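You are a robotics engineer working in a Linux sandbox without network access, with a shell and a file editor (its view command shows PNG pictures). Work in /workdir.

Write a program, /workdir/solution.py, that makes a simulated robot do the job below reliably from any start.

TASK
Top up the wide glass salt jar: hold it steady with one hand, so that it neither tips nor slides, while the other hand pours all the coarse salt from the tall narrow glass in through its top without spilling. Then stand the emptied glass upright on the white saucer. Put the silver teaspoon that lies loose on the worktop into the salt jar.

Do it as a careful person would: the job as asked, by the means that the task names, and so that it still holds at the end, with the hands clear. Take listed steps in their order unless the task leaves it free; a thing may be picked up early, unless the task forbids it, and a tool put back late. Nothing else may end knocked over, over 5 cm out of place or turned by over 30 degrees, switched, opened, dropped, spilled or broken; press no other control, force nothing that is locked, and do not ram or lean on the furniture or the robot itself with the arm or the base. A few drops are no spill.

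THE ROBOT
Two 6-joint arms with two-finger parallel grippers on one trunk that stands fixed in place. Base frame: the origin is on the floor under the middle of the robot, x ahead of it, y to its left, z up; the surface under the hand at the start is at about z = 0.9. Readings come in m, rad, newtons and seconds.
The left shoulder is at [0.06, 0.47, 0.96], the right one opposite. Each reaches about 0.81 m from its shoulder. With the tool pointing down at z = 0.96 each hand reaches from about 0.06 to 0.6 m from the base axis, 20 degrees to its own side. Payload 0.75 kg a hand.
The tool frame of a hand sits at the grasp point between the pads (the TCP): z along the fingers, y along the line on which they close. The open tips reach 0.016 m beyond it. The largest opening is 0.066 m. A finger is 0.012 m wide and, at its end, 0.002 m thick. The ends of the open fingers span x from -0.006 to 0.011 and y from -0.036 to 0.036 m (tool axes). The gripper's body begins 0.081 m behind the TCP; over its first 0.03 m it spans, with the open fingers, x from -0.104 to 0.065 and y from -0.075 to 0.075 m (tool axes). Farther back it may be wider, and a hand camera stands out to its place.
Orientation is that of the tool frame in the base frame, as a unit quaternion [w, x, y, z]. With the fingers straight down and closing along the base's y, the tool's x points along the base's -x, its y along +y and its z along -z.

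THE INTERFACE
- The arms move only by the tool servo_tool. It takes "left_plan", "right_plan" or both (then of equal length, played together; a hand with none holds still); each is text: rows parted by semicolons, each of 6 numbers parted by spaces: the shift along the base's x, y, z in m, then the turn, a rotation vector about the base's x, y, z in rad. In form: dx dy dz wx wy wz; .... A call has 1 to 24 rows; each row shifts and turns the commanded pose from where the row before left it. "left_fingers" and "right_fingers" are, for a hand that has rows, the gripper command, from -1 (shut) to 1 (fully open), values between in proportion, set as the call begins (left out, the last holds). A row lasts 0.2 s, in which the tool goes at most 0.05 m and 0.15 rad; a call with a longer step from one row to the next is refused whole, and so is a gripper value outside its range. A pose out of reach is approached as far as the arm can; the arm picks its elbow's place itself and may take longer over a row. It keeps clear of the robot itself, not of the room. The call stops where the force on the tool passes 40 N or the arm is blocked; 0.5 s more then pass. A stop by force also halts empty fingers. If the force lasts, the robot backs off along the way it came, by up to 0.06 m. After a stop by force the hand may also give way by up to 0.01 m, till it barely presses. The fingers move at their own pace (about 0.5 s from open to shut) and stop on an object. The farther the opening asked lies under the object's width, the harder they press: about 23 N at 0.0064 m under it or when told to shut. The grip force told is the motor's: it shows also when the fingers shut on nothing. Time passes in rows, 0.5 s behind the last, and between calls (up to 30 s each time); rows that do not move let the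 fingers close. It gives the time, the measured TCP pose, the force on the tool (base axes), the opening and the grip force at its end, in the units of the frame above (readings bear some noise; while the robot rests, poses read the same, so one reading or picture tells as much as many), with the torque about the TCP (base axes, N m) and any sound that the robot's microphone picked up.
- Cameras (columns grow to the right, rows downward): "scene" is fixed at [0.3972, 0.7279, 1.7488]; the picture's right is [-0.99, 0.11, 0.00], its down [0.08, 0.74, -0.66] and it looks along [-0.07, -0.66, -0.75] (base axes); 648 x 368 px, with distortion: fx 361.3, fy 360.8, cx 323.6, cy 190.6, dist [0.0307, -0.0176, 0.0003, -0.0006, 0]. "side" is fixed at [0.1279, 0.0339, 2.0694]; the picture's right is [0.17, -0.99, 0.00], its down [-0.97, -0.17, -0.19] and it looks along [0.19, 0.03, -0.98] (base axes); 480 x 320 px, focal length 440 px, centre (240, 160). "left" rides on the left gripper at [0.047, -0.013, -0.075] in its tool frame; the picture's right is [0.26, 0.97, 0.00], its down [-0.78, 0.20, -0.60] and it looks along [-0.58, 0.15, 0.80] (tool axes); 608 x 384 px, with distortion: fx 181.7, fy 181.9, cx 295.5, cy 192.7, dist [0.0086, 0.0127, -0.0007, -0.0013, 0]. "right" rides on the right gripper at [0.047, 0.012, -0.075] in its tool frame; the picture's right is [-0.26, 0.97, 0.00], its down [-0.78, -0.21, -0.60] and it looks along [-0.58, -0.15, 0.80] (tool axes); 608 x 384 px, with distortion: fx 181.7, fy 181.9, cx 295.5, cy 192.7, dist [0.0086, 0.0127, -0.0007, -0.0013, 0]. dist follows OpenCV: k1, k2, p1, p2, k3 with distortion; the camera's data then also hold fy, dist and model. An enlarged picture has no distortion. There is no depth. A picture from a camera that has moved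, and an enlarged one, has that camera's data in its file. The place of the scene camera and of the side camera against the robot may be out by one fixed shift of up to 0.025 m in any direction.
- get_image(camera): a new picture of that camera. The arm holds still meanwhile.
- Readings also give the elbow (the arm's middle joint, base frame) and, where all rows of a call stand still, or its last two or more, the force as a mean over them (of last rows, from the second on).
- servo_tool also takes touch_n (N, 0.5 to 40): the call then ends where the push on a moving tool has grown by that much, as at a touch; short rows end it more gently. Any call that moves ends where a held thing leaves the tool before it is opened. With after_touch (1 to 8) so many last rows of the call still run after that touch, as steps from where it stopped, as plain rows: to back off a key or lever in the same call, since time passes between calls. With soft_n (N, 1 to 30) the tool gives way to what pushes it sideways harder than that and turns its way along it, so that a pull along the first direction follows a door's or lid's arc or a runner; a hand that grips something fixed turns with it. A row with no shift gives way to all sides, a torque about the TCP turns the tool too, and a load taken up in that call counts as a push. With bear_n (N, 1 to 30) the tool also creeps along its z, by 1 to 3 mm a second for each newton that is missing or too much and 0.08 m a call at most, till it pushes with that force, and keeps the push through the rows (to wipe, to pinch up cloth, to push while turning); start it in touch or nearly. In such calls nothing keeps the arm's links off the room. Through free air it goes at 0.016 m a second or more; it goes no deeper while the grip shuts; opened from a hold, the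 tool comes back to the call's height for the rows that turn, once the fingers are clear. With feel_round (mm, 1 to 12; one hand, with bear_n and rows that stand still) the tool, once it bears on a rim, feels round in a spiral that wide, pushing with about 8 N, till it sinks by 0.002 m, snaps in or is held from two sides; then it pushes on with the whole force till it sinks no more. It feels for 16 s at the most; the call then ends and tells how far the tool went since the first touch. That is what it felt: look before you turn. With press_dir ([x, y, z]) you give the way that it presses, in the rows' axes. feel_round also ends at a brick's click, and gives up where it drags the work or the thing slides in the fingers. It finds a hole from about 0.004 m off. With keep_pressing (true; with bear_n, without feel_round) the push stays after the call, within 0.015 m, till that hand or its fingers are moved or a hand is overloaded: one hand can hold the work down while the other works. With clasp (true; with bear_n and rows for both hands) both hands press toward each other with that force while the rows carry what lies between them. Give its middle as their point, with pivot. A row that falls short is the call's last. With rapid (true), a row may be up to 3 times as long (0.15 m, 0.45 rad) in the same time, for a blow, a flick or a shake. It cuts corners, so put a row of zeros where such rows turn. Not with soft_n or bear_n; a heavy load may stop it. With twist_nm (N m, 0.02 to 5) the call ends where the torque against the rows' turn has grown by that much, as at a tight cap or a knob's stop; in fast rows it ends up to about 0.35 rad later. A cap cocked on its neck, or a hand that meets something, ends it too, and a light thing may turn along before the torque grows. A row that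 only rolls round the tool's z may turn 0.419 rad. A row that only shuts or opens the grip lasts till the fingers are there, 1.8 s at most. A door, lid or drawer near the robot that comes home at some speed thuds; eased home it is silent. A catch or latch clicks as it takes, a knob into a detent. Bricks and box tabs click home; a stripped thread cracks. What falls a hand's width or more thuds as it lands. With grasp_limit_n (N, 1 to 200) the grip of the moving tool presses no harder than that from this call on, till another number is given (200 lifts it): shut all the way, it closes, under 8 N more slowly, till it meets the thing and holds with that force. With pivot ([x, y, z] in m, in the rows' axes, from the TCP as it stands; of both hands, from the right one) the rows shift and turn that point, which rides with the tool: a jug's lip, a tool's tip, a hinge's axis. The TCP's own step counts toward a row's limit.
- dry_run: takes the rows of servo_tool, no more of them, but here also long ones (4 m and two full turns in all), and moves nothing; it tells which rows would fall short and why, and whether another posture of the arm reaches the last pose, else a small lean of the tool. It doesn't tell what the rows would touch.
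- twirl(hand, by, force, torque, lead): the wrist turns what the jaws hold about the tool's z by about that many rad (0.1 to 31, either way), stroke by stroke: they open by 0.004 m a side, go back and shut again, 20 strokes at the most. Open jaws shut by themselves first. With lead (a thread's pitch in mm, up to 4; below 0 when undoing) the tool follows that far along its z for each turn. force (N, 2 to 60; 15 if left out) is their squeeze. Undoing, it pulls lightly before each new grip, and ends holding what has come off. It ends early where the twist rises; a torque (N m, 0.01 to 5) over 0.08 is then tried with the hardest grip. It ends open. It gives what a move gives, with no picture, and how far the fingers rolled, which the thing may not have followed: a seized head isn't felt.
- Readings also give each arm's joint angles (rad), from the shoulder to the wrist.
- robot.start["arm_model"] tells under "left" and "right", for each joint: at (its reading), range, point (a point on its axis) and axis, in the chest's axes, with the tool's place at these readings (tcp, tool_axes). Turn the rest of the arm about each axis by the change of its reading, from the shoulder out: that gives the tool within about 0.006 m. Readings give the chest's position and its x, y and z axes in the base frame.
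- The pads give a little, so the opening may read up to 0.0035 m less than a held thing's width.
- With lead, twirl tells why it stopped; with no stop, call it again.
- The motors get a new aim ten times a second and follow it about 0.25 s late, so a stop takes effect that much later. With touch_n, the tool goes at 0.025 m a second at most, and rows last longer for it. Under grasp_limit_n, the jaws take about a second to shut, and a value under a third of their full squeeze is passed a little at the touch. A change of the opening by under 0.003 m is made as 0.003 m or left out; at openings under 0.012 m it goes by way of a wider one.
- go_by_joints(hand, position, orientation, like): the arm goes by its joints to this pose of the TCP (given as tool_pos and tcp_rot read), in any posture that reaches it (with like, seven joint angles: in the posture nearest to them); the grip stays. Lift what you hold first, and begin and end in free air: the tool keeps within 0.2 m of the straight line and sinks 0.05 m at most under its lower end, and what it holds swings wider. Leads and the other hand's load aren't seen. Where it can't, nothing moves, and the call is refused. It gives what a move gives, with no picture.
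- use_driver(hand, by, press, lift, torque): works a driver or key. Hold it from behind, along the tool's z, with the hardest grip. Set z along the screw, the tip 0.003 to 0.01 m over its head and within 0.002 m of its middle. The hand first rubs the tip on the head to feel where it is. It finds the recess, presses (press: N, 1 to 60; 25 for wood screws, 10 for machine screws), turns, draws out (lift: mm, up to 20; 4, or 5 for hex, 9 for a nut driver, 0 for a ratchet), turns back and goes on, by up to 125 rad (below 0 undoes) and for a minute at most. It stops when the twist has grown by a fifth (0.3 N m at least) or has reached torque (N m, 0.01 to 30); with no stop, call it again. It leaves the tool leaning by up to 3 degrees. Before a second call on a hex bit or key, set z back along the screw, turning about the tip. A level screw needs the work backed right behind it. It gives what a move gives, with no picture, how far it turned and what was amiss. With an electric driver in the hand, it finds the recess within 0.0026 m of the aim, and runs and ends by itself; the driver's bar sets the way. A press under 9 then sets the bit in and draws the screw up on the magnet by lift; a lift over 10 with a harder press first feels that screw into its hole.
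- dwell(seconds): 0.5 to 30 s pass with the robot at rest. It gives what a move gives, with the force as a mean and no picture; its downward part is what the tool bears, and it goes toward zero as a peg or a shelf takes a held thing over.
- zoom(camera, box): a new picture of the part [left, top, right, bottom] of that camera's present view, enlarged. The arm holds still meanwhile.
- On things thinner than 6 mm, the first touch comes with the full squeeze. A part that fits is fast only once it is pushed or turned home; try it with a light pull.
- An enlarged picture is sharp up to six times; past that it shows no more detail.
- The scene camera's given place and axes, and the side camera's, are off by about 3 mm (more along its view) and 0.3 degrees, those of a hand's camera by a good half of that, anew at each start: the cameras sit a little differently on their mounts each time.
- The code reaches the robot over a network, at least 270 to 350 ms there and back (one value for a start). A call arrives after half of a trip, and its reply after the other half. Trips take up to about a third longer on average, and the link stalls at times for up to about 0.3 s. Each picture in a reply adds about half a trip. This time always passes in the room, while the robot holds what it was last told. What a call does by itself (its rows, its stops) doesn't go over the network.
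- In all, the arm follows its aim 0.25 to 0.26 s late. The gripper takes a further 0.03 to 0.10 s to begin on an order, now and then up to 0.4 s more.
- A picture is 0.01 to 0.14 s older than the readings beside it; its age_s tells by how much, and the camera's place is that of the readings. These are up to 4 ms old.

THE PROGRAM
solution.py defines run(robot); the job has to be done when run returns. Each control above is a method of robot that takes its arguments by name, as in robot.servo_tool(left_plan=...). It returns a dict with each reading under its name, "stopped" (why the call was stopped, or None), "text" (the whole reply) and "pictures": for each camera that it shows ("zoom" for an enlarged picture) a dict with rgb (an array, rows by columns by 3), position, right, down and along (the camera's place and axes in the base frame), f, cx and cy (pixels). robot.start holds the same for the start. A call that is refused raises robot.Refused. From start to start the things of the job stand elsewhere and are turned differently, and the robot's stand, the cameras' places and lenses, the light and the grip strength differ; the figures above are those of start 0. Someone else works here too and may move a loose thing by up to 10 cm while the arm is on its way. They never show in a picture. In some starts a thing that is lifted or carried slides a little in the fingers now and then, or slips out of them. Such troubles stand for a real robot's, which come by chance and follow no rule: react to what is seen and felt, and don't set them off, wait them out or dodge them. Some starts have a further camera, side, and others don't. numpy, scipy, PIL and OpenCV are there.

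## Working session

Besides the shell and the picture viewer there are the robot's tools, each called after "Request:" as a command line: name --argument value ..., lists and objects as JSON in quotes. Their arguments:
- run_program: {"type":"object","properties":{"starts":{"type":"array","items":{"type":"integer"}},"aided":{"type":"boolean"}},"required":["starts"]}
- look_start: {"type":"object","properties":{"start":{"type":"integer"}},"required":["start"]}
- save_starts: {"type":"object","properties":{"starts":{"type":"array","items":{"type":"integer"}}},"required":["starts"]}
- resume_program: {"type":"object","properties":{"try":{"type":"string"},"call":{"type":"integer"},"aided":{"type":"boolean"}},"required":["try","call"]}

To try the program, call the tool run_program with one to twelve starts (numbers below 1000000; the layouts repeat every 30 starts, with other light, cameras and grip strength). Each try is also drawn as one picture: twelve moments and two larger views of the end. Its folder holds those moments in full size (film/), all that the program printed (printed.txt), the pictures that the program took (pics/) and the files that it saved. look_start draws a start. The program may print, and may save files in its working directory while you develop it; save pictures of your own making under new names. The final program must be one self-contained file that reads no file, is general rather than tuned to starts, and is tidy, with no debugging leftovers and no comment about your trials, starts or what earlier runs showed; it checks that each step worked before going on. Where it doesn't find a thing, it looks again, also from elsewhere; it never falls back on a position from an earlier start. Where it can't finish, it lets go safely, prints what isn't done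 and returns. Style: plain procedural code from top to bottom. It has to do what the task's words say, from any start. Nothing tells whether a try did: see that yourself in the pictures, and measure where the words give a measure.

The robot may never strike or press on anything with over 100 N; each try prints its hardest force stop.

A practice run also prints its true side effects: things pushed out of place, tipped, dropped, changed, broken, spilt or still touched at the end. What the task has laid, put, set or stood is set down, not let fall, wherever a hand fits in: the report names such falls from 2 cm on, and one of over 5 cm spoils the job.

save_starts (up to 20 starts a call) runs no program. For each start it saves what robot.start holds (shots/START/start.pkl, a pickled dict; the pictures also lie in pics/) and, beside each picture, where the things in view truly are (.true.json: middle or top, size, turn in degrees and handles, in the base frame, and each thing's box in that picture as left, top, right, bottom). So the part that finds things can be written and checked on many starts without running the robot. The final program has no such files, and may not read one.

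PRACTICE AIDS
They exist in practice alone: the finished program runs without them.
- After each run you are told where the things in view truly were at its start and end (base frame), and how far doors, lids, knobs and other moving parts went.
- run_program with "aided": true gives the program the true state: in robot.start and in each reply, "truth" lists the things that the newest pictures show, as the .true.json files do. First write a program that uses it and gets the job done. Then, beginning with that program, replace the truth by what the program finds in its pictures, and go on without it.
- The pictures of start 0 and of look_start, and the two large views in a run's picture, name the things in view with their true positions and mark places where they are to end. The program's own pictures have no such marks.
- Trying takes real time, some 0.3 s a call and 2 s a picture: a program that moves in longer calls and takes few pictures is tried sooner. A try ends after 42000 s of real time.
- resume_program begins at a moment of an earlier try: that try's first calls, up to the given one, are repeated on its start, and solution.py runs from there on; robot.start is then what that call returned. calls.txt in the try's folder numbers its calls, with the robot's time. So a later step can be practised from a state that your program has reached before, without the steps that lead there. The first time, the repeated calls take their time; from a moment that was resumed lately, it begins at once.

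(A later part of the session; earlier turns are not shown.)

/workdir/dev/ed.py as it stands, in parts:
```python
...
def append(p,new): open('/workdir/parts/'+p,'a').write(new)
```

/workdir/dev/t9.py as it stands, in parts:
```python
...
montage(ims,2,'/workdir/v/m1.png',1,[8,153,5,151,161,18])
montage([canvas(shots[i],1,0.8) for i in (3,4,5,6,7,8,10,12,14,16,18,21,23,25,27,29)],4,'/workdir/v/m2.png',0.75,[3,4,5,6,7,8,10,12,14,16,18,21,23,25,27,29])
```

Request:
run_program --starts '[55,62,57,49,64,43,63,66,61,51]' --aided false

```text
start 55: the program ran to its end; ended at 414 s after 179 calls; force stops 0; side effects: none; picture: runs/030_start55/film.png
truly, at the start (base frame, m): salt jar middle [0.388, 0.067, 0.959], turned -142.0 degrees; beer glass middle [0.514, -0.168, 0.963], turned 5.0 degrees; saucer middle [0.315, -0.156, 0.907], turned -169.0 degrees; long teaspoon middle [0.465, 0.267, 0.904], turned 67.0 degrees; washer spin speed button middle [0.2, 0.478, 0.776], slid to -0.0 (shut 0.0, open 0.002); washer start button middle [0.2, 0.384, 0.776], slid to -0.0 (shut 0.0, open 0.002); washer programme dial middle [0.192, 0.641, 0.793], turned to 0.0 degrees (shut 0.0, open 270.0); slotted turner middle [0.635, -0.475, 0.951], turned -49.0 degrees; saucepan middle [0.451, -0.802, 0.967], turned 75.0 degrees
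truly, at the end (base frame, m): salt jar middle [0.388, 0.066, 0.959], turned -141.0 degrees; beer glass middle [0.315, -0.152, 0.969], turned 13.0 degrees; saucer middle [0.315, -0.156, 0.907], turned -169.0 degrees; long teaspoon middle [0.388, 0.059, 0.977], turned -174.0 degrees; dishwasher delay button middle [0.238, -0.224, 0.783], slid to -0.0 (shut 0.0, open 0.002); dishwasher half load button middle [0.238, -0.261, 0.783], slid to -0.0 (shut 0.0, open 0.002); dishwasher power button middle [0.238, 0.113, 0.783], slid to -0.0 (shut 0.0, open 0.002); dishwasher eco button middle [0.238, 0.069, 0.783], slid to -0.0 (shut 0.0, open 0.002); washer start button middle [0.2, 0.384, 0.776], slid to -0.0 (shut 0.0, open 0.002); dishwasher auto button middle [0.238, 0.037, 0.783], slid to -0.0 (shut 0.0, open 0.002); dishwasher quick button middle [0.238, -0.027, 0.783], slid to -0.0 (shut 0.0, open 0.002); dishwasher intensive button middle [0.238, 0.005, 0.783], slid to -0.0 (shut 0.0, open 0.002); washer spin speed button middle [0.2, 0.478, 0.776], slid to -0.0 (shut 0.0, open 0.002)
truly, parts that move: washer spin speed button slides from 0 (shut) to 2 (open) mm: -0 at the start, -0 to -0 on the way, -0 at the end; washer start button slides from 0 (shut) to 2 (open) mm: -0 at the start, -0 to -0 on the way, -0 at the end; washer programme dial turns from 0 (shut) to 270 (open) degrees: 0 at the start, 0 to 0 on the way, 0 at the end; dishwasher power button slides from 0 (shut) to 2 (open) mm: -0 at the start, -0 to -0 on the way, -0 at the end; dishwasher eco button slides from 0 (shut) to 2 (open) mm: -0 at the start, -0 to -0 on the way, -0 at the end; dishwasher auto button slides from 0 (shut) to 2 (open) mm: -0 at the start, -0 to -0 on the way, -0 at the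 end; dishwasher intensive button slides from 0 (shut) to 2 (open) mm: -0 at the start, -0 to -0 on the way, -0 at the end; dishwasher quick button slides from 0 (shut) to 2 (open) mm: -0 at the start, -0 to -0 on the way, -0 at the end
Done: the salt is in the jar, the glass on the saucer and the teaspoon in the jar.

start 62: the program ran to its end; ended at 492 s after 222 calls; force stops 3, the hardest at 40 N; side effects: none; picture: runs/030_start62/film.png
truly, at the start (base frame, m): salt jar middle [0.517, 0.174, 0.959], turned 51.0 degrees; beer glass middle [0.602, -0.208, 0.963], turned -125.0 degrees; saucer middle [0.372, -0.179, 0.907], turned 149.0 degrees; long teaspoon middle [0.373, 0.292, 0.904], turned 113.0 degrees; washer spin speed button middle [0.25, 0.478, 0.776], slid to -0.0 (shut 0.0, open 0.002); washer extra rinse button middle [0.25, 0.512, 0.776], slid to -0.0 (shut 0.0, open 0.002); washer temperature button middle [0.25, 0.546, 0.776], slid to -0.0 (shut 0.0, open 0.002); washer start button middle [0.25, 0.384, 0.776], slid to -0.0 (shut 0.0, open 0.002); washer programme dial middle [0.242, 0.641, 0.793], turned to 0.0 degrees (shut 0.0, open 270.0)
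truly, at the end (base frame, m): salt jar middle [0.518, 0.174, 0.959], turned 52.0 degrees; beer glass middle [0.369, -0.18, 0.969], turned -132.0 degrees; saucer middle [0.372, -0.179, 0.907], turned 149.0 degrees; long teaspoon middle [0.522, 0.174, 0.977], turned 172.0 degrees; dishwasher delay button middle [0.288, -0.224, 0.783], slid to -0.0 (shut 0.0, open 0.002); dishwasher half load button middle [0.288, -0.261, 0.783], slid to -0.0 (shut 0.0, open 0.002); dishwasher power button middle [0.288, 0.113, 0.783], slid to -0.0 (shut 0.0, open 0.002); dishwasher eco button middle [0.288, 0.069, 0.783], slid to -0.0 (shut 0.0, open 0.002); dishwasher auto button middle [0.288, 0.037, 0.783], slid to -0.0 (shut 0.0, open 0.002); dishwasher quick button middle [0.288, -0.027, 0.783], slid to -0.0 (shut 0.0, open 0.002); dishwasher intensive button middle [0.288, 0.005, 0.783], slid to -0.0 (shut 0.0, open 0.002)
truly, parts that move: washer spin speed button slides from 0 (shut) to 2 (open) mm: -0 at the start, -0 to -0 on the way, -0 at the end; washer extra rinse button slides from 0 (shut) to 2 (open) mm: -0 at the start, -0 to -0 on the way, -0 at the end; washer temperature button slides from 0 (shut) to 2 (open) mm: -0 at the start, -0 to -0 on the way, -0 at the end; washer start button slides from 0 (shut) to 2 (open) mm: -0 at the start, -0 to -0 on the way, -0 at the end; washer programme dial turns from 0 (shut) to 270 (open) degrees: 0 at the start, 0 to 0 on the way, 0 at the end; dishwasher eco button slides from 0 (shut) to 2 (open) mm: -0 at the start, -0 to -0 on the way, -0 at the end; dishwasher power button slides from 0 (shut) to 2 (open) mm: -0 at the start, -0 to -0 on the way, -0 at the end; dishwasher auto button slides from 0 (shut) to 2 (open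) mm: -0 at the start, -0 to -0 on the way, -0 at the end
  [208] STOP stopped in row 7 (right hand): the force on the tool passed its limit at 40 N (the readings are from after the stop); the commanded pose is now the measured one time: 316.6 left_tool_pos: [0.4125, 0.1943, 1.1218] left_tcp_rot: [0.121, 0.726, 0.662, -0.141] left
  [212] STOP stopped in row 4 (right hand): the force on the tool passed its limit at 40 N (the readings are from after the stop); the commanded pose is now the measured one time: 321.8 left_tool_pos: [0.4124, 0.1942, 1.1214] left_tcp_rot: [0.121, 0.726, 0.662, -0.141] left
  [213] STOP stopped in row 4 (right hand): the force on the tool passed its limit at 40 N (the readings are from after the stop); the commanded pose is now the measured one time: 323.3 left_tool_pos: [0.4123, 0.1942, 1.1214] left_tcp_rot: [0.121, 0.726, 0.662, -0.141] left
  [292] come_to left spoon -> False
  [293] take_spoon -> False
  [294] put_spoon -> False
Done: the salt is in the jar, the glass on the saucer and the teaspoon in the jar.

start 57: the program ran to its end; ended at 426 s after 189 calls; force stops 0; side effects: none; picture: runs/030_start57/film.png
truly, at the start (base frame, m): salt jar middle [0.435, 0.216, 0.959], turned 43.0 degrees; beer glass middle [0.392, -0.072, 0.963], turned 20.0 degrees; saucer middle [0.355, -0.276, 0.907], turned 33.0 degrees; long teaspoon middle [0.325, 0.363, 0.904], turned 164.0 degrees; oven function knob middle [0.262, -0.573, 0.8], turned to 0.0 degrees (shut 0.0, open 180.0); oven temperature knob middle [0.262, -0.643, 0.8], turned to 0.0 degrees (shut 0.0, open 275.0); saucepan middle [0.451, -0.752, 0.967], turned 75.0 degrees; dishwasher start button middle [0.238, -0.309, 0.783], slid to -0.0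 (shut 0.0, open 0.002); slotted turner middle [0.635, -0.425, 0.951], turned -49.0 degrees; washer programme dial middle [0.192, 0.691, 0.793], turned to 0.0 degrees (shut 0.0, open 270.0); front left ring knob middle [0.262, -0.723, 0.8], turned to 0.0 degrees (shut 0.0, open 240.0)
truly, at the end (base frame, m): salt jar middle [0.436, 0.215, 0.959], turned 45.0 degrees; beer glass middle [0.356, -0.277, 0.969], turned -14.0 degrees; saucer middle [0.355, -0.276, 0.907], turned 33.0 degrees; long teaspoon middle [0.434, 0.204, 0.974], turned 72.0 degrees; dishwasher half load button middle [0.238, -0.211, 0.783], slid to -0.0 (shut 0.0, open 0.002); dishwasher power button middle [0.238, 0.163, 0.783], slid to -0.0 (shut 0.0, open 0.002); dishwasher delay button middle [0.238, -0.174, 0.783], slid to -0.0 (shut 0.0, open 0.002); dishwasher eco button middle [0.238, 0.119, 0.783], slid to -0.0 (shut 0.0, open 0.002); dishwasher start button middle [0.238, -0.309, 0.783], slid to -0.0 (shut 0.0, open 0.002); dishwasher auto button middle [0.238, 0.087, 0.783], slid to -0.0 (shut 0.0, open 0.002); dishwasher intensive button middle [0.238, 0.055, 0.783], slid to -0.0 (shut 0.0, open 0.002); dishwasher quick button middle [0.238, 0.023, 0.783], slid to -0.0 (shut 0.0, open 0.002)
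truly, parts that move: oven function knob turns from 0 (shut) to 180 (open) degrees: 0 at the start, 0 to 0 on the way, 0 at the end; oven temperature knob turns from 0 (shut) to 275 (open) degrees: 0 at the start, 0 to 0 on the way, 0 at the end; dishwasher start button slides from 0 (shut) to 2 (open) mm: -0 at the start, -0 to -0 on the way, -0 at the end; washer programme dial turns from 0 (shut) to 270 (open) degrees: 0 at the start, 0 to 0 on the way, 0 at the end; front left ring knob turns from 0 (shut) to 240 (open) degrees: 0 at the start, 0 to 0 on the way, 0 at the end; dishwasher power button slides from 0 (shut) to 2 (open) mm: -0 at the start, -0 to -0 on the way, -0 at the end; dishwasher eco button slides from 0 (shut) to 2 (open) mm: -0 at the start, -0 to -0 on the way, -0 at the end; dishwasher auto button slides from 0 (shut) to 2 (open) mm: -0 at the start, -0 to -0 on the way, -0 at the end
Done: the salt is in the jar, the glass on the saucer and the teaspoon in the jar.

start 49: the program ran to its end; ended at 462 s after 212 calls; force stops 0; side effects: none; picture: runs/030_start49/film.png
truly, at the start (base frame, m): salt jar middle [0.534, -0.089, 0.959], turned 86.0 degrees; beer glass middle [0.547, -0.208, 0.963], turned 1.0 degrees; saucer middle [0.355, -0.179, 0.907], turned -2.0 degrees; long teaspoon middle [0.323, 0.219, 0.904], turned 106.0 degrees; washer extra rinse button middle [0.25, 0.462, 0.776], slid to -0.0 (shut 0.0, open 0.002); washer temperature button middle [0.25, 0.496, 0.776], slid to -0.0 (shut 0.0, open 0.002); washer spin speed button middle [0.25, 0.428, 0.776], slid to -0.0 (shut 0.0, open 0.002); washer programme dial middle [0.242, 0.59, 0.793], turned to 0.0 degrees (shut 0.0, open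 270.0); washer start button middle [0.25, 0.333, 0.776], slid to -0.0 (shut 0.0, open 0.002)
truly, at the end (base frame, m): salt jar middle [0.541, -0.097, 0.959], turned 97.0 degrees; beer glass middle [0.354, -0.176, 0.969], turned 68.0 degrees; saucer middle [0.355, -0.179, 0.907], turned -2.0 degrees; long teaspoon middle [0.544, -0.095, 0.961], turned 153.0 degrees; washer start button middle [0.25, 0.333, 0.776], slid to -0.0 (shut 0.0, open 0.002); dishwasher power button middle [0.288, 0.063, 0.783], slid to -0.0 (shut 0.0, open 0.002); dishwasher quick button middle [0.288, -0.077, 0.783], slid to -0.0 (shut 0.0, open 0.002); dishwasher intensive button middle [0.288, -0.045, 0.783], slid to -0.0 (shut 0.0, open 0.002); dishwasher eco button middle [0.288, 0.019, 0.783], slid to -0.0 (shut 0.0, open 0.002); dishwasher auto button middle [0.288, -0.013, 0.783], slid to -0.0 (shut 0.0, open 0.002); washer extra rinse button middle [0.25, 0.462, 0.776], slid to -0.0 (shut 0.0, open 0.002)
truly, parts that move: washer extra rinse button slides from 0 (shut) to 2 (open) mm: -0 at the start, -0 to -0 on the way, -0 at the end; washer temperature button slides from 0 (shut) to 2 (open) mm: -0 at the start, -0 to -0 on the way, -0 at the end; washer spin speed button slides from 0 (shut) to 2 (open) mm: -0 at the start, -0 to -0 on the way, -0 at the end; washer programme dial turns from 0 (shut) to 270 (open) degrees: 0 at the start, 0 to 0 on the way, 0 at the end; washer start button slides from 0 (shut) to 2 (open) mm: -0 at the start, -0 to -0 on the way, -0 at the end; dishwasher power button slides from 0 (shut) to 2 (open) mm: -0 at the start, -0 to -0 on the way, -0 at the end; dishwasher eco button slides from 0 (shut) to 2 (open) mm: -0 at the start, -0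 to -0 on the way, -0 at the end; dishwasher auto button slides from 0 (shut) to 2 (open) mm: -0 at the start, -0 to -0 on the way, -0 at the end
  [274] close_look spoon -> False
  [275] come_to left spoon -> False
  [276] take_spoon -> False
  [277] put_spoon -> False
Done: the salt is in the jar, the glass on the saucer and the teaspoon in the jar.

start 64: the program ran to its end; ended at 455 s after 203 calls; force stops 3, the hardest at 40 N; side effects: none; picture: runs/030_start64/film.png
truly, at the start (base frame, m): salt jar middle [0.502, 0.134, 0.959], turned 162.0 degrees; beer glass middle [0.421, -0.073, 0.963], turned 97.0 degrees; saucer middle [0.292, -0.313, 0.907], turned -78.0 degrees; long teaspoon middle [0.325, 0.274, 0.904], turned -136.0 degrees; dishwasher start button middle [0.238, -0.359, 0.783], slid to -0.0 (shut 0.0, open 0.002); washer programme dial middle [0.192, 0.641, 0.793], turned to 0.0 degrees (shut 0.0, open 270.0); slotted turner middle [0.635, -0.475, 0.951], turned -49.0 degrees; saucepan middle [0.451, -0.802, 0.967], turned 75.0 degrees
truly, at the end (base frame, m): salt jar middle [0.504, 0.127, 0.959], turned 170.0 degrees; beer glass middle [0.295, -0.313, 0.969], turned 46.0 degrees; saucer middle [0.292, -0.313, 0.907], turned -78.0 degrees; long teaspoon middle [0.514, 0.129, 0.984], turned 164.0 degrees; dishwasher delay button middle [0.238, -0.224, 0.783], slid to -0.0 (shut 0.0, open 0.002); dishwasher power button middle [0.238, 0.113, 0.783], slid to -0.0 (shut 0.0, open 0.002); dishwasher eco button middle [0.238, 0.069, 0.783], slid to -0.0 (shut 0.0, open 0.002); dishwasher start button middle [0.238, -0.359, 0.783], slid to -0.0 (shut 0.0, open 0.002); dishwasher auto button middle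 [0.238, 0.037, 0.783], slid to -0.0 (shut 0.0, open 0.002); dishwasher quick button middle [0.238, -0.027, 0.783], slid to -0.0 (shut 0.0, open 0.002); dishwasher intensive button middle [0.238, 0.005, 0.783], slid to -0.0 (shut 0.0, open 0.002)
truly, parts that move: dishwasher start button slides from 0 (shut) to 2 (open) mm: -0 at the start, -0 to -0 on the way, -0 at the end; washer programme dial turns from 0 (shut) to 270 (open) degrees: 0 at the start, 0 to 0 on the way, 0 at the end; dishwasher power button slides from 0 (shut) to 2 (open) mm: -0 at the start, -0 to -0 on the way, -0 at the end; dishwasher eco button slides from 0 (shut) to 2 (open) mm: -0 at the start, -0 to -0 on the way, -0 at the end; dishwasher auto button slides from 0 (shut) to 2 (open) mm: -0 at the start, -0 to -0 on the way, -0 at the end; dishwasher intensive button slides from 0 (shut) to 2 (open) mm: -0 at the start, -0 to -0 on the way, -0 at the end; dishwasher quick button slides from 0 (shut) to 2 (open) mm: -0 at the start, -0 to -0 on the way, -0 at the end; tongs arm turns from 0 (shut) to 18 (open) degrees: 0.2 at the start, 0.2 to 0.2 on the way, 0.2 at the end
  [142] plan_pour -> None
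  [143] tip_glass -> False
  [144] pour_salt -> False
  [192] STOP stopped in row 10 (right hand): the force on the tool passed its limit at 40 N (the readings are from after the stop); the commanded pose is now the measured one time: 284.4 left_tool_pos: [0.5575, 0.143, 1.0158] left_tcp_rot: [0.282, 0.705, -0.543, 0.358] left_
  [193] STOP stopped in row 9 (right hand): the force on the tool passed its limit at 40 N (the readings are from after the stop); the commanded pose is now the measured one time: 287.0 left_tool_pos: [0.5575, 0.1431, 1.0158] left_tcp_rot: [0.283, 0.706, -0.542, 0.358] left
  [194] STOP stopped in row 10 (right hand): the force on the tool passed its limit at 40 N (the readings are from after the stop); the commanded pose is now the measured one time: 289.6 left_tool_pos: [0.5575, 0.1431, 1.0158] left_tcp_rot: [0.283, 0.706, -0.542, 0.358] left
Done: the salt is in the jar, the glass on the saucer and the teaspoon in the jar.

start 43: the program ran to its end; ended at 438 s after 202 calls; force stops 0; side effects: none; picture: runs/030_start43/film.png
truly, at the start (base frame, m): salt jar middle [0.393, 0.009, 0.959], turned -170.0 degrees; beer glass middle [0.588, -0.254, 0.963], turned 84.0 degrees; saucer middle [0.388, -0.363, 0.907], turned 114.0 degrees; long teaspoon middle [0.495, 0.273, 0.904], turned -164.0 degrees; washer spin speed button middle [0.25, 0.478, 0.776], slid to -0.0 (shut 0.0, open 0.002); washer extra rinse button middle [0.25, 0.512, 0.776], slid to -0.0 (shut 0.0, open 0.002); washer temperature button middle [0.25, 0.546, 0.776], slid to -0.0 (shut 0.0, open 0.002); washer start button middle [0.25, 0.384, 0.776], slid to -0.0 (shut 0.0, open 0.002); washer programme dial middle [0.242, 0.641, 0.793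], turned to 0.0 degrees (shut 0.0, open 270.0)
truly, at the end (base frame, m): salt jar middle [0.395, 0.01, 0.959], turned -169.0 degrees; beer glass middle [0.391, -0.364, 0.969], turned 54.0 degrees; saucer middle [0.388, -0.363, 0.907], turned 114.0 degrees; long teaspoon middle [0.403, 0.004, 0.989], turned 164.0 degrees; dishwasher delay button middle [0.288, -0.224, 0.783], slid to -0.0 (shut 0.0, open 0.002); dishwasher half load button middle [0.288, -0.261, 0.783], slid to -0.0 (shut 0.0, open 0.002); dishwasher power button middle [0.288, 0.113, 0.783], slid to -0.0 (shut 0.0, open 0.002); dishwasher eco button middle [0.288, 0.069, 0.783], slid to -0.0 (shut 0.0, open 0.002); dishwasher auto button middle [0.288, 0.037, 0.783], slid to -0.0 (shut 0.0, open 0.002); dishwasher quick button middle [0.288, -0.027, 0.783], slid to -0.0 (shut 0.0, open 0.002); dishwasher intensive button middle [0.288, 0.005, 0.783], slid to -0.0 (shut 0.0, open 0.002)
truly, parts that move: washer spin speed button slides from 0 (shut) to 2 (open) mm: -0 at the start, -0 to -0 on the way, -0 at the end; washer extra rinse button slides from 0 (shut) to 2 (open) mm: -0 at the start, -0 to -0 on the way, -0 at the end; washer temperature button slides from 0 (shut) to 2 (open) mm: -0 at the start, -0 to -0 on the way, -0 at the end; washer start button slides from 0 (shut) to 2 (open) mm: -0 at the start, -0 to -0 on the way, -0 at the end; washer programme dial turns from 0 (shut) to 270 (open) degrees: 0 at the start, 0 to 0 on the way, 0 at the end; dishwasher eco button slides from 0 (shut) to 2 (open) mm: -0 at the start, -0 to -0 on the way, -0 at the end; dishwasher power button slides from 0 (shut) to 2 (open) mm: -0 at the start, -0 to -0 on the way, -0 at the end; dishwasher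 auto button slides from 0 (shut) to 2 (open) mm: -0 at the start, -0 to -0 on the way, -0 at the end
  [253] come_to left spoon -> False
  [254] take_spoon -> False
  [255] put_spoon -> False
Done: the salt is in the jar, the glass on the saucer and the teaspoon in the jar.

start 63: the program ran to its end; ended at 465 s after 200 calls; force stops 0; side effects: none; picture: runs/030_start63/film.png
truly, at the start (base frame, m): salt jar middle [0.382, 0.118, 0.959], turned -2.0 degrees; beer glass middle [0.381, -0.045, 0.963], turned -117.0 degrees; saucer middle [0.347, -0.324, 0.907], turned -19.0 degrees; long teaspoon middle [0.397, 0.32, 0.904], turned 96.0 degrees; saucepan middle [0.451, -0.752, 0.967], turned 75.0 degrees; dishwasher start button middle [0.238, -0.309, 0.783], slid to -0.0 (shut 0.0, open 0.002); slotted turner middle [0.635, -0.425, 0.951], turned -49.0 degrees; washer programme dial middle [0.192, 0.691, 0.793], turned to 0.0 degrees (shut 0.0, open 270.0)
truly, at the end (base frame, m): salt jar middle [0.382, 0.118, 0.959], turned -2.0 degrees; beer glass middle [0.349, -0.321, 0.969], turned -162.0 degrees; saucer middle [0.347, -0.324, 0.907], turned -19.0 degrees; long teaspoon middle [0.387, 0.115, 0.98], turned -164.0 degrees; dishwasher power button middle [0.238, 0.163, 0.783], slid to -0.0 (shut 0.0, open 0.002); dishwasher half load button middle [0.238, -0.211, 0.783], slid to -0.0 (shut 0.0, open 0.002); dishwasher delay button middle [0.238, -0.174, 0.783], slid to -0.0 (shut 0.0, open 0.002); dishwasher eco button middle [0.238, 0.119, 0.783], slid to -0.0 (shut 0.0, open 0.002); dishwasher auto button middle [0.238, 0.087, 0.783], slid to -0.0 (shut 0.0, open 0.002); dishwasher start button middle [0.238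, -0.309, 0.783], slid to -0.0 (shut 0.0, open 0.002); dishwasher intensive button middle [0.238, 0.055, 0.783], slid to -0.0 (shut 0.0, open 0.002); dishwasher quick button middle [0.238, 0.023, 0.783], slid to -0.0 (shut 0.0, open 0.002)
truly, parts that move: dishwasher start button slides from 0 (shut) to 2 (open) mm: -0 at the start, -0 to -0 on the way, -0 at the end; washer programme dial turns from 0 (shut) to 270 (open) degrees: 0 at the start, 0 to 0 on the way, 0 at the end; dishwasher power button slides from 0 (shut) to 2 (open) mm: -0 at the start, -0 to -0 on the way, -0 at the end; tongs arm turns from 0 (shut) to 18 (open) degrees: 0.2 at the start, 0.2 to 0.2 on the way, 0.2 at the end; dishwasher eco button slides from 0 (shut) to 2 (open) mm: -0 at the start, -0 to -0 on the way, -0 at the end; dishwasher auto button slides from 0 (shut) to 2 (open) mm: -0 at the start, -0 to -0 on the way, -0 at the end; dishwasher intensive button slides from 0 (shut) to 2 (open) mm: -0 at the start, -0 to -0 on the way, -0 at the end; dishwasher quick button slides from 0 (shut) to 2 (open) mm: -0 at the start, -0 to -0 on the way, -0 at the end
  [262] come_to left spoon -> False
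  [263] take_spoon -> False
  [264] put_spoon -> False
Done: the salt is in the jar, the glass on the saucer and the teaspoon in the jar.

start 66: the program ran to its end; ended at 517 s after 239 calls; force stops 0; side effects: none; picture: runs/030_start66/film.png
truly, at the start (base frame, m): salt jar middle [0.507, -0.005, 0.959], turned 42.0 degrees; beer glass middle [0.462, -0.197, 0.963], turned 94.0 degrees; saucer middle [0.304, -0.178, 0.907], turned -142.0 degrees; long teaspoon middle [0.293, 0.157, 0.904], turned -17.0 degrees; washer programme dial middle [0.192, 0.641, 0.793], turned to 0.0 degrees (shut 0.0, open 270.0); slotted turner middle [0.635, -0.475, 0.951], turned -49.0 degrees; saucepan middle [0.451, -0.802, 0.967], turned 75.0 degrees
truly, at the end (base frame, m): salt jar middle [0.509, -0.009, 0.959], turned 48.0 degrees; beer glass middle [0.305, -0.178, 0.969], turned -159.0 degrees; saucer middle [0.304, -0.178, 0.907], turned -142.0 degrees; long teaspoon middle [0.512, -0.014, 0.971], turned 133.0 degrees; dishwasher delay button middle [0.238, -0.224, 0.783], slid to -0.0 (shut 0.0, open 0.002); dishwasher power button middle [0.238, 0.113, 0.783], slid to -0.0 (shut 0.0, open 0.002); dishwasher eco button middle [0.238, 0.069, 0.783], slid to -0.0 (shut 0.0, open 0.002); dishwasher auto button middle [0.238, 0.037, 0.783], slid to -0.0 (shut 0.0, open 0.002); dishwasher quick button middle [0.238, -0.027, 0.783], slid to -0.0 (shut 0.0, open 0.002); dishwasher intensive button middle [0.238, 0.005, 0.783], slid to -0.0 (shut 0.0, open 0.002)
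truly, parts that move: washer programme dial turns from 0 (shut) to 270 (open) degrees: 0 at the start, 0 to 0 on the way, 0 at the end; tongs arm turns from 0 (shut) to 18 (open) degrees: 0.2 at the start, 0.2 to 0.2 on the way, 0.2 at the end; washer start button slides from 0 (shut) to 2 (open) mm: -0 at the start, -0 to -0 on the way, -0 at the end; washer spin speed button slides from 0 (shut) to 2 (open) mm: -0 at the start, -0 to -0 on the way, -0 at the end; washer extra rinse button slides from 0 (shut) to 2 (open) mm: -0 at the start, -0 to -0 on the way, -0 at the end; washer temperature button slides from 0 (shut) to 2 (open) mm: -0 at the start, -0 to -0 on the way, -0 at the end; dishwasher start button slides from 0 (shut) to 2 (open) mm: -0 at the start, -0 to -0 on the way, -0 at the end; dishwasher delay button slides from 0 (shut) to 2 (open) mm: -0 at the start, -0 to -0 on the way, -0 at the end
  [135] carry_glass -> False
  [136] pour_salt -> False
Done: the salt is in the jar, the glass on the saucer and the teaspoon in the jar.

start 61: the program ran to its end; ended at 449 s after 189 calls; force stops 0; side effects: none; picture: runs/030_start61/film.png
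truly, at the start (base frame, m): salt jar middle [0.335, 0.172, 0.959], turned 21.0 degrees; beer glass middle [0.499, -0.251, 0.963], turned 30.0 degrees; saucer middle [0.298, -0.284, 0.907], turned 60.0 degrees; long teaspoon middle [0.385, 0.362, 0.904], turned -63.0 degrees; washer programme dial middle [0.192, 0.641, 0.793], turned to 0.0 degrees (shut 0.0, open 270.0); slotted turner middle [0.635, -0.475, 0.951], turned -49.0 degrees; dishwasher half load button middle [0.238, -0.261, 0.783], slid to -0.0 (shut 0.0, open 0.002); saucepan middle [0.451, -0.802, 0.967], turned 75.0 degrees
truly, at the end (base frame, m): salt jar middle [0.338, 0.173, 0.959], turned 21.0 degrees; beer glass middle [0.302, -0.284, 0.969], turned 24.0 degrees; saucer middle [0.298, -0.284, 0.907], turned 60.0 degrees; long teaspoon middle [0.344, 0.175, 0.98], turned -158.0 degrees; dishwasher delay button middle [0.238, -0.224, 0.783], slid to -0.0 (shut 0.0, open 0.002); dishwasher half load button middle [0.238, -0.261, 0.783], slid to -0.0 (shut 0.0, open 0.002); dishwasher power button middle [0.238, 0.113, 0.783], slid to -0.0 (shut 0.0, open 0.002); dishwasher eco button middle [0.238, 0.069, 0.783], slid to -0.0 (shut 0.0, open 0.002); dishwasher start button middle [0.238, -0.359, 0.783], slid to -0.0 (shut 0.0, open 0.002); dishwasher auto button middle [0.238, 0.037, 0.783], slid to -0.0 (shut 0.0, open 0.002); dishwasher quick button middle [0.238, -0.027, 0.783], slid to -0.0 (shut 0.0, open 0.002); dishwasher intensive button middle [0.238, 0.005, 0.783], slid to -0.0 (shut 0.0, open 0.002)
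truly, parts that move: washer programme dial turns from 0 (shut) to 270 (open) degrees: 0 at the start, 0 to 0 on the way, 0 at the end; dishwasher half load button slides from 0 (shut) to 2 (open) mm: -0 at the start, -0 to -0 on the way, -0 at the end; dishwasher delay button slides from 0 (shut) to 2 (open) mm: -0 at the start, -0 to -0 on the way, -0 at the end; tongs arm turns from 0 (shut) to 18 (open) degrees: 0.2 at the start, 0.2 to 0.2 on the way, 0.2 at the end; washer start button slides from 0 (shut) to 2 (open) mm: -0 at the start, -0 to -0 on the way, -0 at the end; washer spin speed button slides from 0 (shut) to 2 (open) mm: -0 at the start, -0 to -0 on the way, -0 at the end; washer extra rinse button slides from 0 (shut) to 2 (open) mm: -0 at the start, -0 to -0 on the way, -0 at the end; washer temperature button slides from 0 (shut) to 2 (open) mm: -0 at the start, -0 to -0 on the way, -0 at the end
Done: the salt is in the jar, the glass on the saucer and the teaspoon in the jar.

start 51: the program ran to its end; ended at 398 s after 178 calls; force stops 0; side effects: none; picture: runs/030_start51/film.png
truly, at the start (base frame, m): salt jar middle [0.415, 0.022, 0.959], turned -88.0 degrees; beer glass middle [0.382, -0.097, 0.963], turned -106.0 degrees; saucer middle [0.41, -0.374, 0.907], turned -13.0 degrees; long teaspoon middle [0.418, 0.179, 0.904], turned 154.0 degrees; dishwasher start button middle [0.238, -0.359, 0.783], slid to -0.0 (shut 0.0, open 0.002); washer programme dial middle [0.192, 0.641, 0.793], turned to 0.0 degrees (shut 0.0, open 270.0); slotted turner middle [0.635, -0.475, 0.951], turned -49.0 degrees; saucepan middle [0.451, -0.802, 0.967], turned 75.0 degrees
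truly, at the end (base frame, m): salt jar middle [0.416, 0.019, 0.959], turned -85.0 degrees; beer glass middle [0.413, -0.375, 0.969], turned -164.0 degrees; saucer middle [0.41, -0.374, 0.907], turned -13.0 degrees; long teaspoon middle [0.42, 0.012, 0.987], turned 105.0 degrees; dishwasher delay button middle [0.238, -0.224, 0.783], slid to -0.0 (shut 0.0, open 0.002); dishwasher half load button middle [0.238, -0.261, 0.783], slid to -0.0 (shut 0.0, open 0.002); dishwasher power button middle [0.238, 0.113, 0.783], slid to -0.0 (shut 0.0, open 0.002); dishwasher eco button middle [0.238, 0.069, 0.783], slid to -0.0 (shut 0.0, open 0.002); dishwasher start button middle [0.238, -0.359, 0.783], slid to -0.0 (shut 0.0, open 0.002); dishwasher auto button middle [0.238, 0.037, 0.783], slid to -0.0 (shut 0.0, open 0.002); dishwasher quick button middle [0.238, -0.027, 0.783], slid to -0.0 (shut 0.0, open 0.002); dishwasher intensive button middle [0.238, 0.005, 0.783], slid to -0.0 (shut 0.0, open 0.002)
truly, parts that move: dishwasher start button slides from 0 (shut) to 2 (open) mm: -0 at the start, -0 to -0 on the way, -0 at the end; washer programme dial turns from 0 (shut) to 270 (open) degrees: 0 at the start, 0 to 0 on the way, 0 at the end; dishwasher power button slides from 0 (shut) to 2 (open) mm: -0 at the start, -0 to -0 on the way, -0 at the end; dishwasher eco button slides from 0 (shut) to 2 (open) mm: -0 at the start, -0 to -0 on the way, -0 at the end; dishwasher auto button slides from 0 (shut) to 2 (open) mm: -0 at the start, -0 to -0 on the way, -0 at the end; dishwasher quick button slides from 0 (shut) to 2 (open) mm: -0 at the start, -0 to -0 on the way, -0 at the end; tongs arm turns from 0 (shut) to 18 (open) degrees: 0.2 at the start, 0.2 to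 0.2 on the way, 0.2 at the end; washer start button slides from 0 (shut) to 2 (open) mm: -0 at the start, -0 to -0 on the way, -0 at the end
Done: the salt is in the jar, the glass on the saucer and the teaspoon in the jar.
```

```bash
cd /workdir/dev; cat gp.py; ls ../runs/030_start55 ../runs/030_start55/film; ls ../runs/030_start55/pics | tail -8; cat trace.py; python3 trace.py 030_start62 200 222 | cut -c1-220; python3 trace.py 030_start64 186 200 | cut -c1-220
```

```text
# last three pour shots and the last shot of the held glass, per run
from off import *
ims=[];lab=[]
for run in sys.argv[1:]:
    L,world,shots=load(run)
    ss=[i for i,e in enumerate(L) if e[0]=='mark' and e[1]['text'].startswith('shows_salt')]
    if not ss: continue
    r=[i for i in shots if not isinstance(i,str) and shots[i]['camera']=='right']
    for i in [i for i in r if i<ss[0]][-3:]+[i for i in r if i>ss[-1]][1:2]:
        ims.append(canvas(shots[i],1.1,1.0)[40:,190:500]); lab.append('%s %d'%(run.split('start')[-1],i))
montage(ims,4,'/workdir/v/m1.png',1,lab)
../runs/030_start55:
calls.txt
film
film.png
log.pkl
pics
printed.txt
solution.py

../runs/030_start55/film:
00_0s.png
01_23s.png
02_46s.png
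03_73s.png
04_98s.png
05_119s.png
06_169s.png
07_203s.png
08_245s.png
09_311s.png
10_364s.png
11_414s.png
209_zoom.json
209_zoom.png
210_zoom.json
210_zoom.png
212_zoom.json
212_zoom.png
213_zoom.json
213_zoom.png
from off import *
np.set_printoptions(precision=4,suppress=True,linewidth=200)
L,world,shots=load(sys.argv[1]); a,b=int(sys.argv[2]),int(sys.argv[3])
T={}
for i in range(len(L)):
    n,k,r=L[i][:3]
    if 'time' in r: take_readings(world,r)
    new={NAMES[t['name']]:t for t in r.get('truth',[]) if t['name'] in NAMES}
    ch=' '.join('%s%s y%s t%s'%(q,t['centre'],t.get('yaw'),t.get('tilt')) for q,t in new.items() if q in T and (t['centre']!=T[q]['centre'] or t.get('tilt')!=T[q].get('tilt')))
    T.update(new)
    if not a<=i<b: continue
    if n=='mark':
        th=L[i][3].get('things',{})
        print(i,k['text'],*['%s%s'%(q,np.round(th[q][0][:2],4)) for q in th if q in k['text']])
    elif n=='servo_tool':
        h='left' if 'left_plan' in k else 'right'
        print(i,'t%.0f'%r['time'],h[0],k[h+'_plan'].count(';')+1,tool_pose(world,h)[0],r[h+'_contact_force'],r[h+'_opening'],ch)
    elif ch: print(i,n,ch)
200 t308 l 19 [0.4176 0.1968 1.1212] [11.6, -6.7, 1.9] 0.0342 
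201 travel left -> True
205 t311 r 5 [0.6003 0.0928 0.9784] [-2.4, -0.9, -9.4] 0.0545 
207 best_of -> [-1  1 -2 19  7] 0.79
208 t317 r 7 [0.607  0.0508 1.0204] [-0.7, 0.4, 0.1] 0.0545 
209 t318 r 4 [0.6071 0.051  1.0248] [-20.4, -16.7, -6.5] 0.0545 
211 best_of -> [ 0  0  0 -8  5] 0.80
212 t322 r 10 [0.6066 0.0416 1.0441] [-27.0, -22.8, -6.0] 0.0545 
213 t323 r 12 [0.6065 0.0354 1.043 ] [-24.8, -21.4, -6.1] 0.0545 
214 t327 r 15 [0.5999 0.0076 1.0619] [20.8, 21.2, -0.4] 0.0545 
216 best_of -> [  0   0   1 -10 -13] 0.73
217 t332 r 11 [ 0.577  -0.024   1.0745] [19.0, 20.3, -1.7] 0.0545 
219 best_of -> [  1   0   0 -26  -8] 0.74
220 t337 r 8 [ 0.5417 -0.0618  1.0801] [14.2, 15.9, -2.9] 0.0545 
186 shows_salt -> False
187 plan_pour -> [45. -1. 13. 26.]
188 t274 r 13 [0.5013 0.1177 1.1181] [10.2, 16.6, -7.4] 0.0506 
190 best_of -> [  0   0   1 -13  -9] 0.67
191 t282 r 23 [0.5624 0.0533 1.0751] [-13.7, -22.3, -4.5] 0.0502 
192 t284 r 22 [0.5668 0.039  1.0436] [-10.0, -15.8, -4.8] 0.0502 
193 t287 r 23 [0.5679 0.0357 1.0394] [-18.7, -25.1, -9.2] 0.0502 
194 t290 r 23 [0.5729 0.0292 1.0171] [-6.8, -9.2, -3.3] 0.0502 
195 t294 r 17 [0.5622 0.0315 0.9903] [24.0, 27.0, 0.8] 0.0502 
196 tip_glass -> True
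197 t295 l 1 [0.5592 0.142  1.0168] [8.0, -2.6, 1.2] 0.0337 
198 set_fingers left -> 0.0337
199 t297 l 7 [0.5543 0.1617 1.0531] [-1.5, -1.1, -9.5] 0.0337 
```

```bash
cd /workdir/dev; cat > endv.py <<'EOF'
# per run: last pour shot, glass on saucer (right cam), jar with spoon (last left shot + last zooms); from pics/ only
import sys,glob,json,cv2,numpy as np,re
sys.path.insert(0,'/workdir')
def im(f,g=0.85): return (255*(cv2.imread(f)/255.)**g).astype(np.uint8)
rows=[]
for run in sys.argv[1:]:
    P=sorted(glob.glob('/workdir/runs/%s/pics/*.png'%run),key=lambda f:int(f.split('/')[-1].split('_')[0]))
    R=[f for f in P if f.endswith('right.png')]; Lf=[f for f in P if f.endswith('left.png')]; Z=[f for f in P if f.endswith('zoom.png')]
    H=250
    def fit(a): return cv2.resize(a,(int(a.shape[1]*H/a.shape[0]),H),interpolation=cv2.INTER_AREA)
    row=np.hstack([fit(im(R[-1])[20:,120:520]),fit(im(Lf[-1])[:330,100:520]),fit(im(Z[-2])),fit(im(Z[-1]))])
    row=np.pad(row,((0,4),(0,max(0,1500-row.shape[1])),(0,0)))[:,:1500].copy()
    cv2.putText(row,run.split('start')[1],(4,22),0,0.8,(0,255,255),2); rows.append(row)
cv2.imwrite('/workdir/v/m2.png',np.vstack(rows))
EOF
python3 gp.py 030_start55 030_start62 030_start57 030_start49 030_start64; python3 endv.py 030_start55 030_start62 030_start57 030_start49 030_start64
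```

```text
(no output)
```

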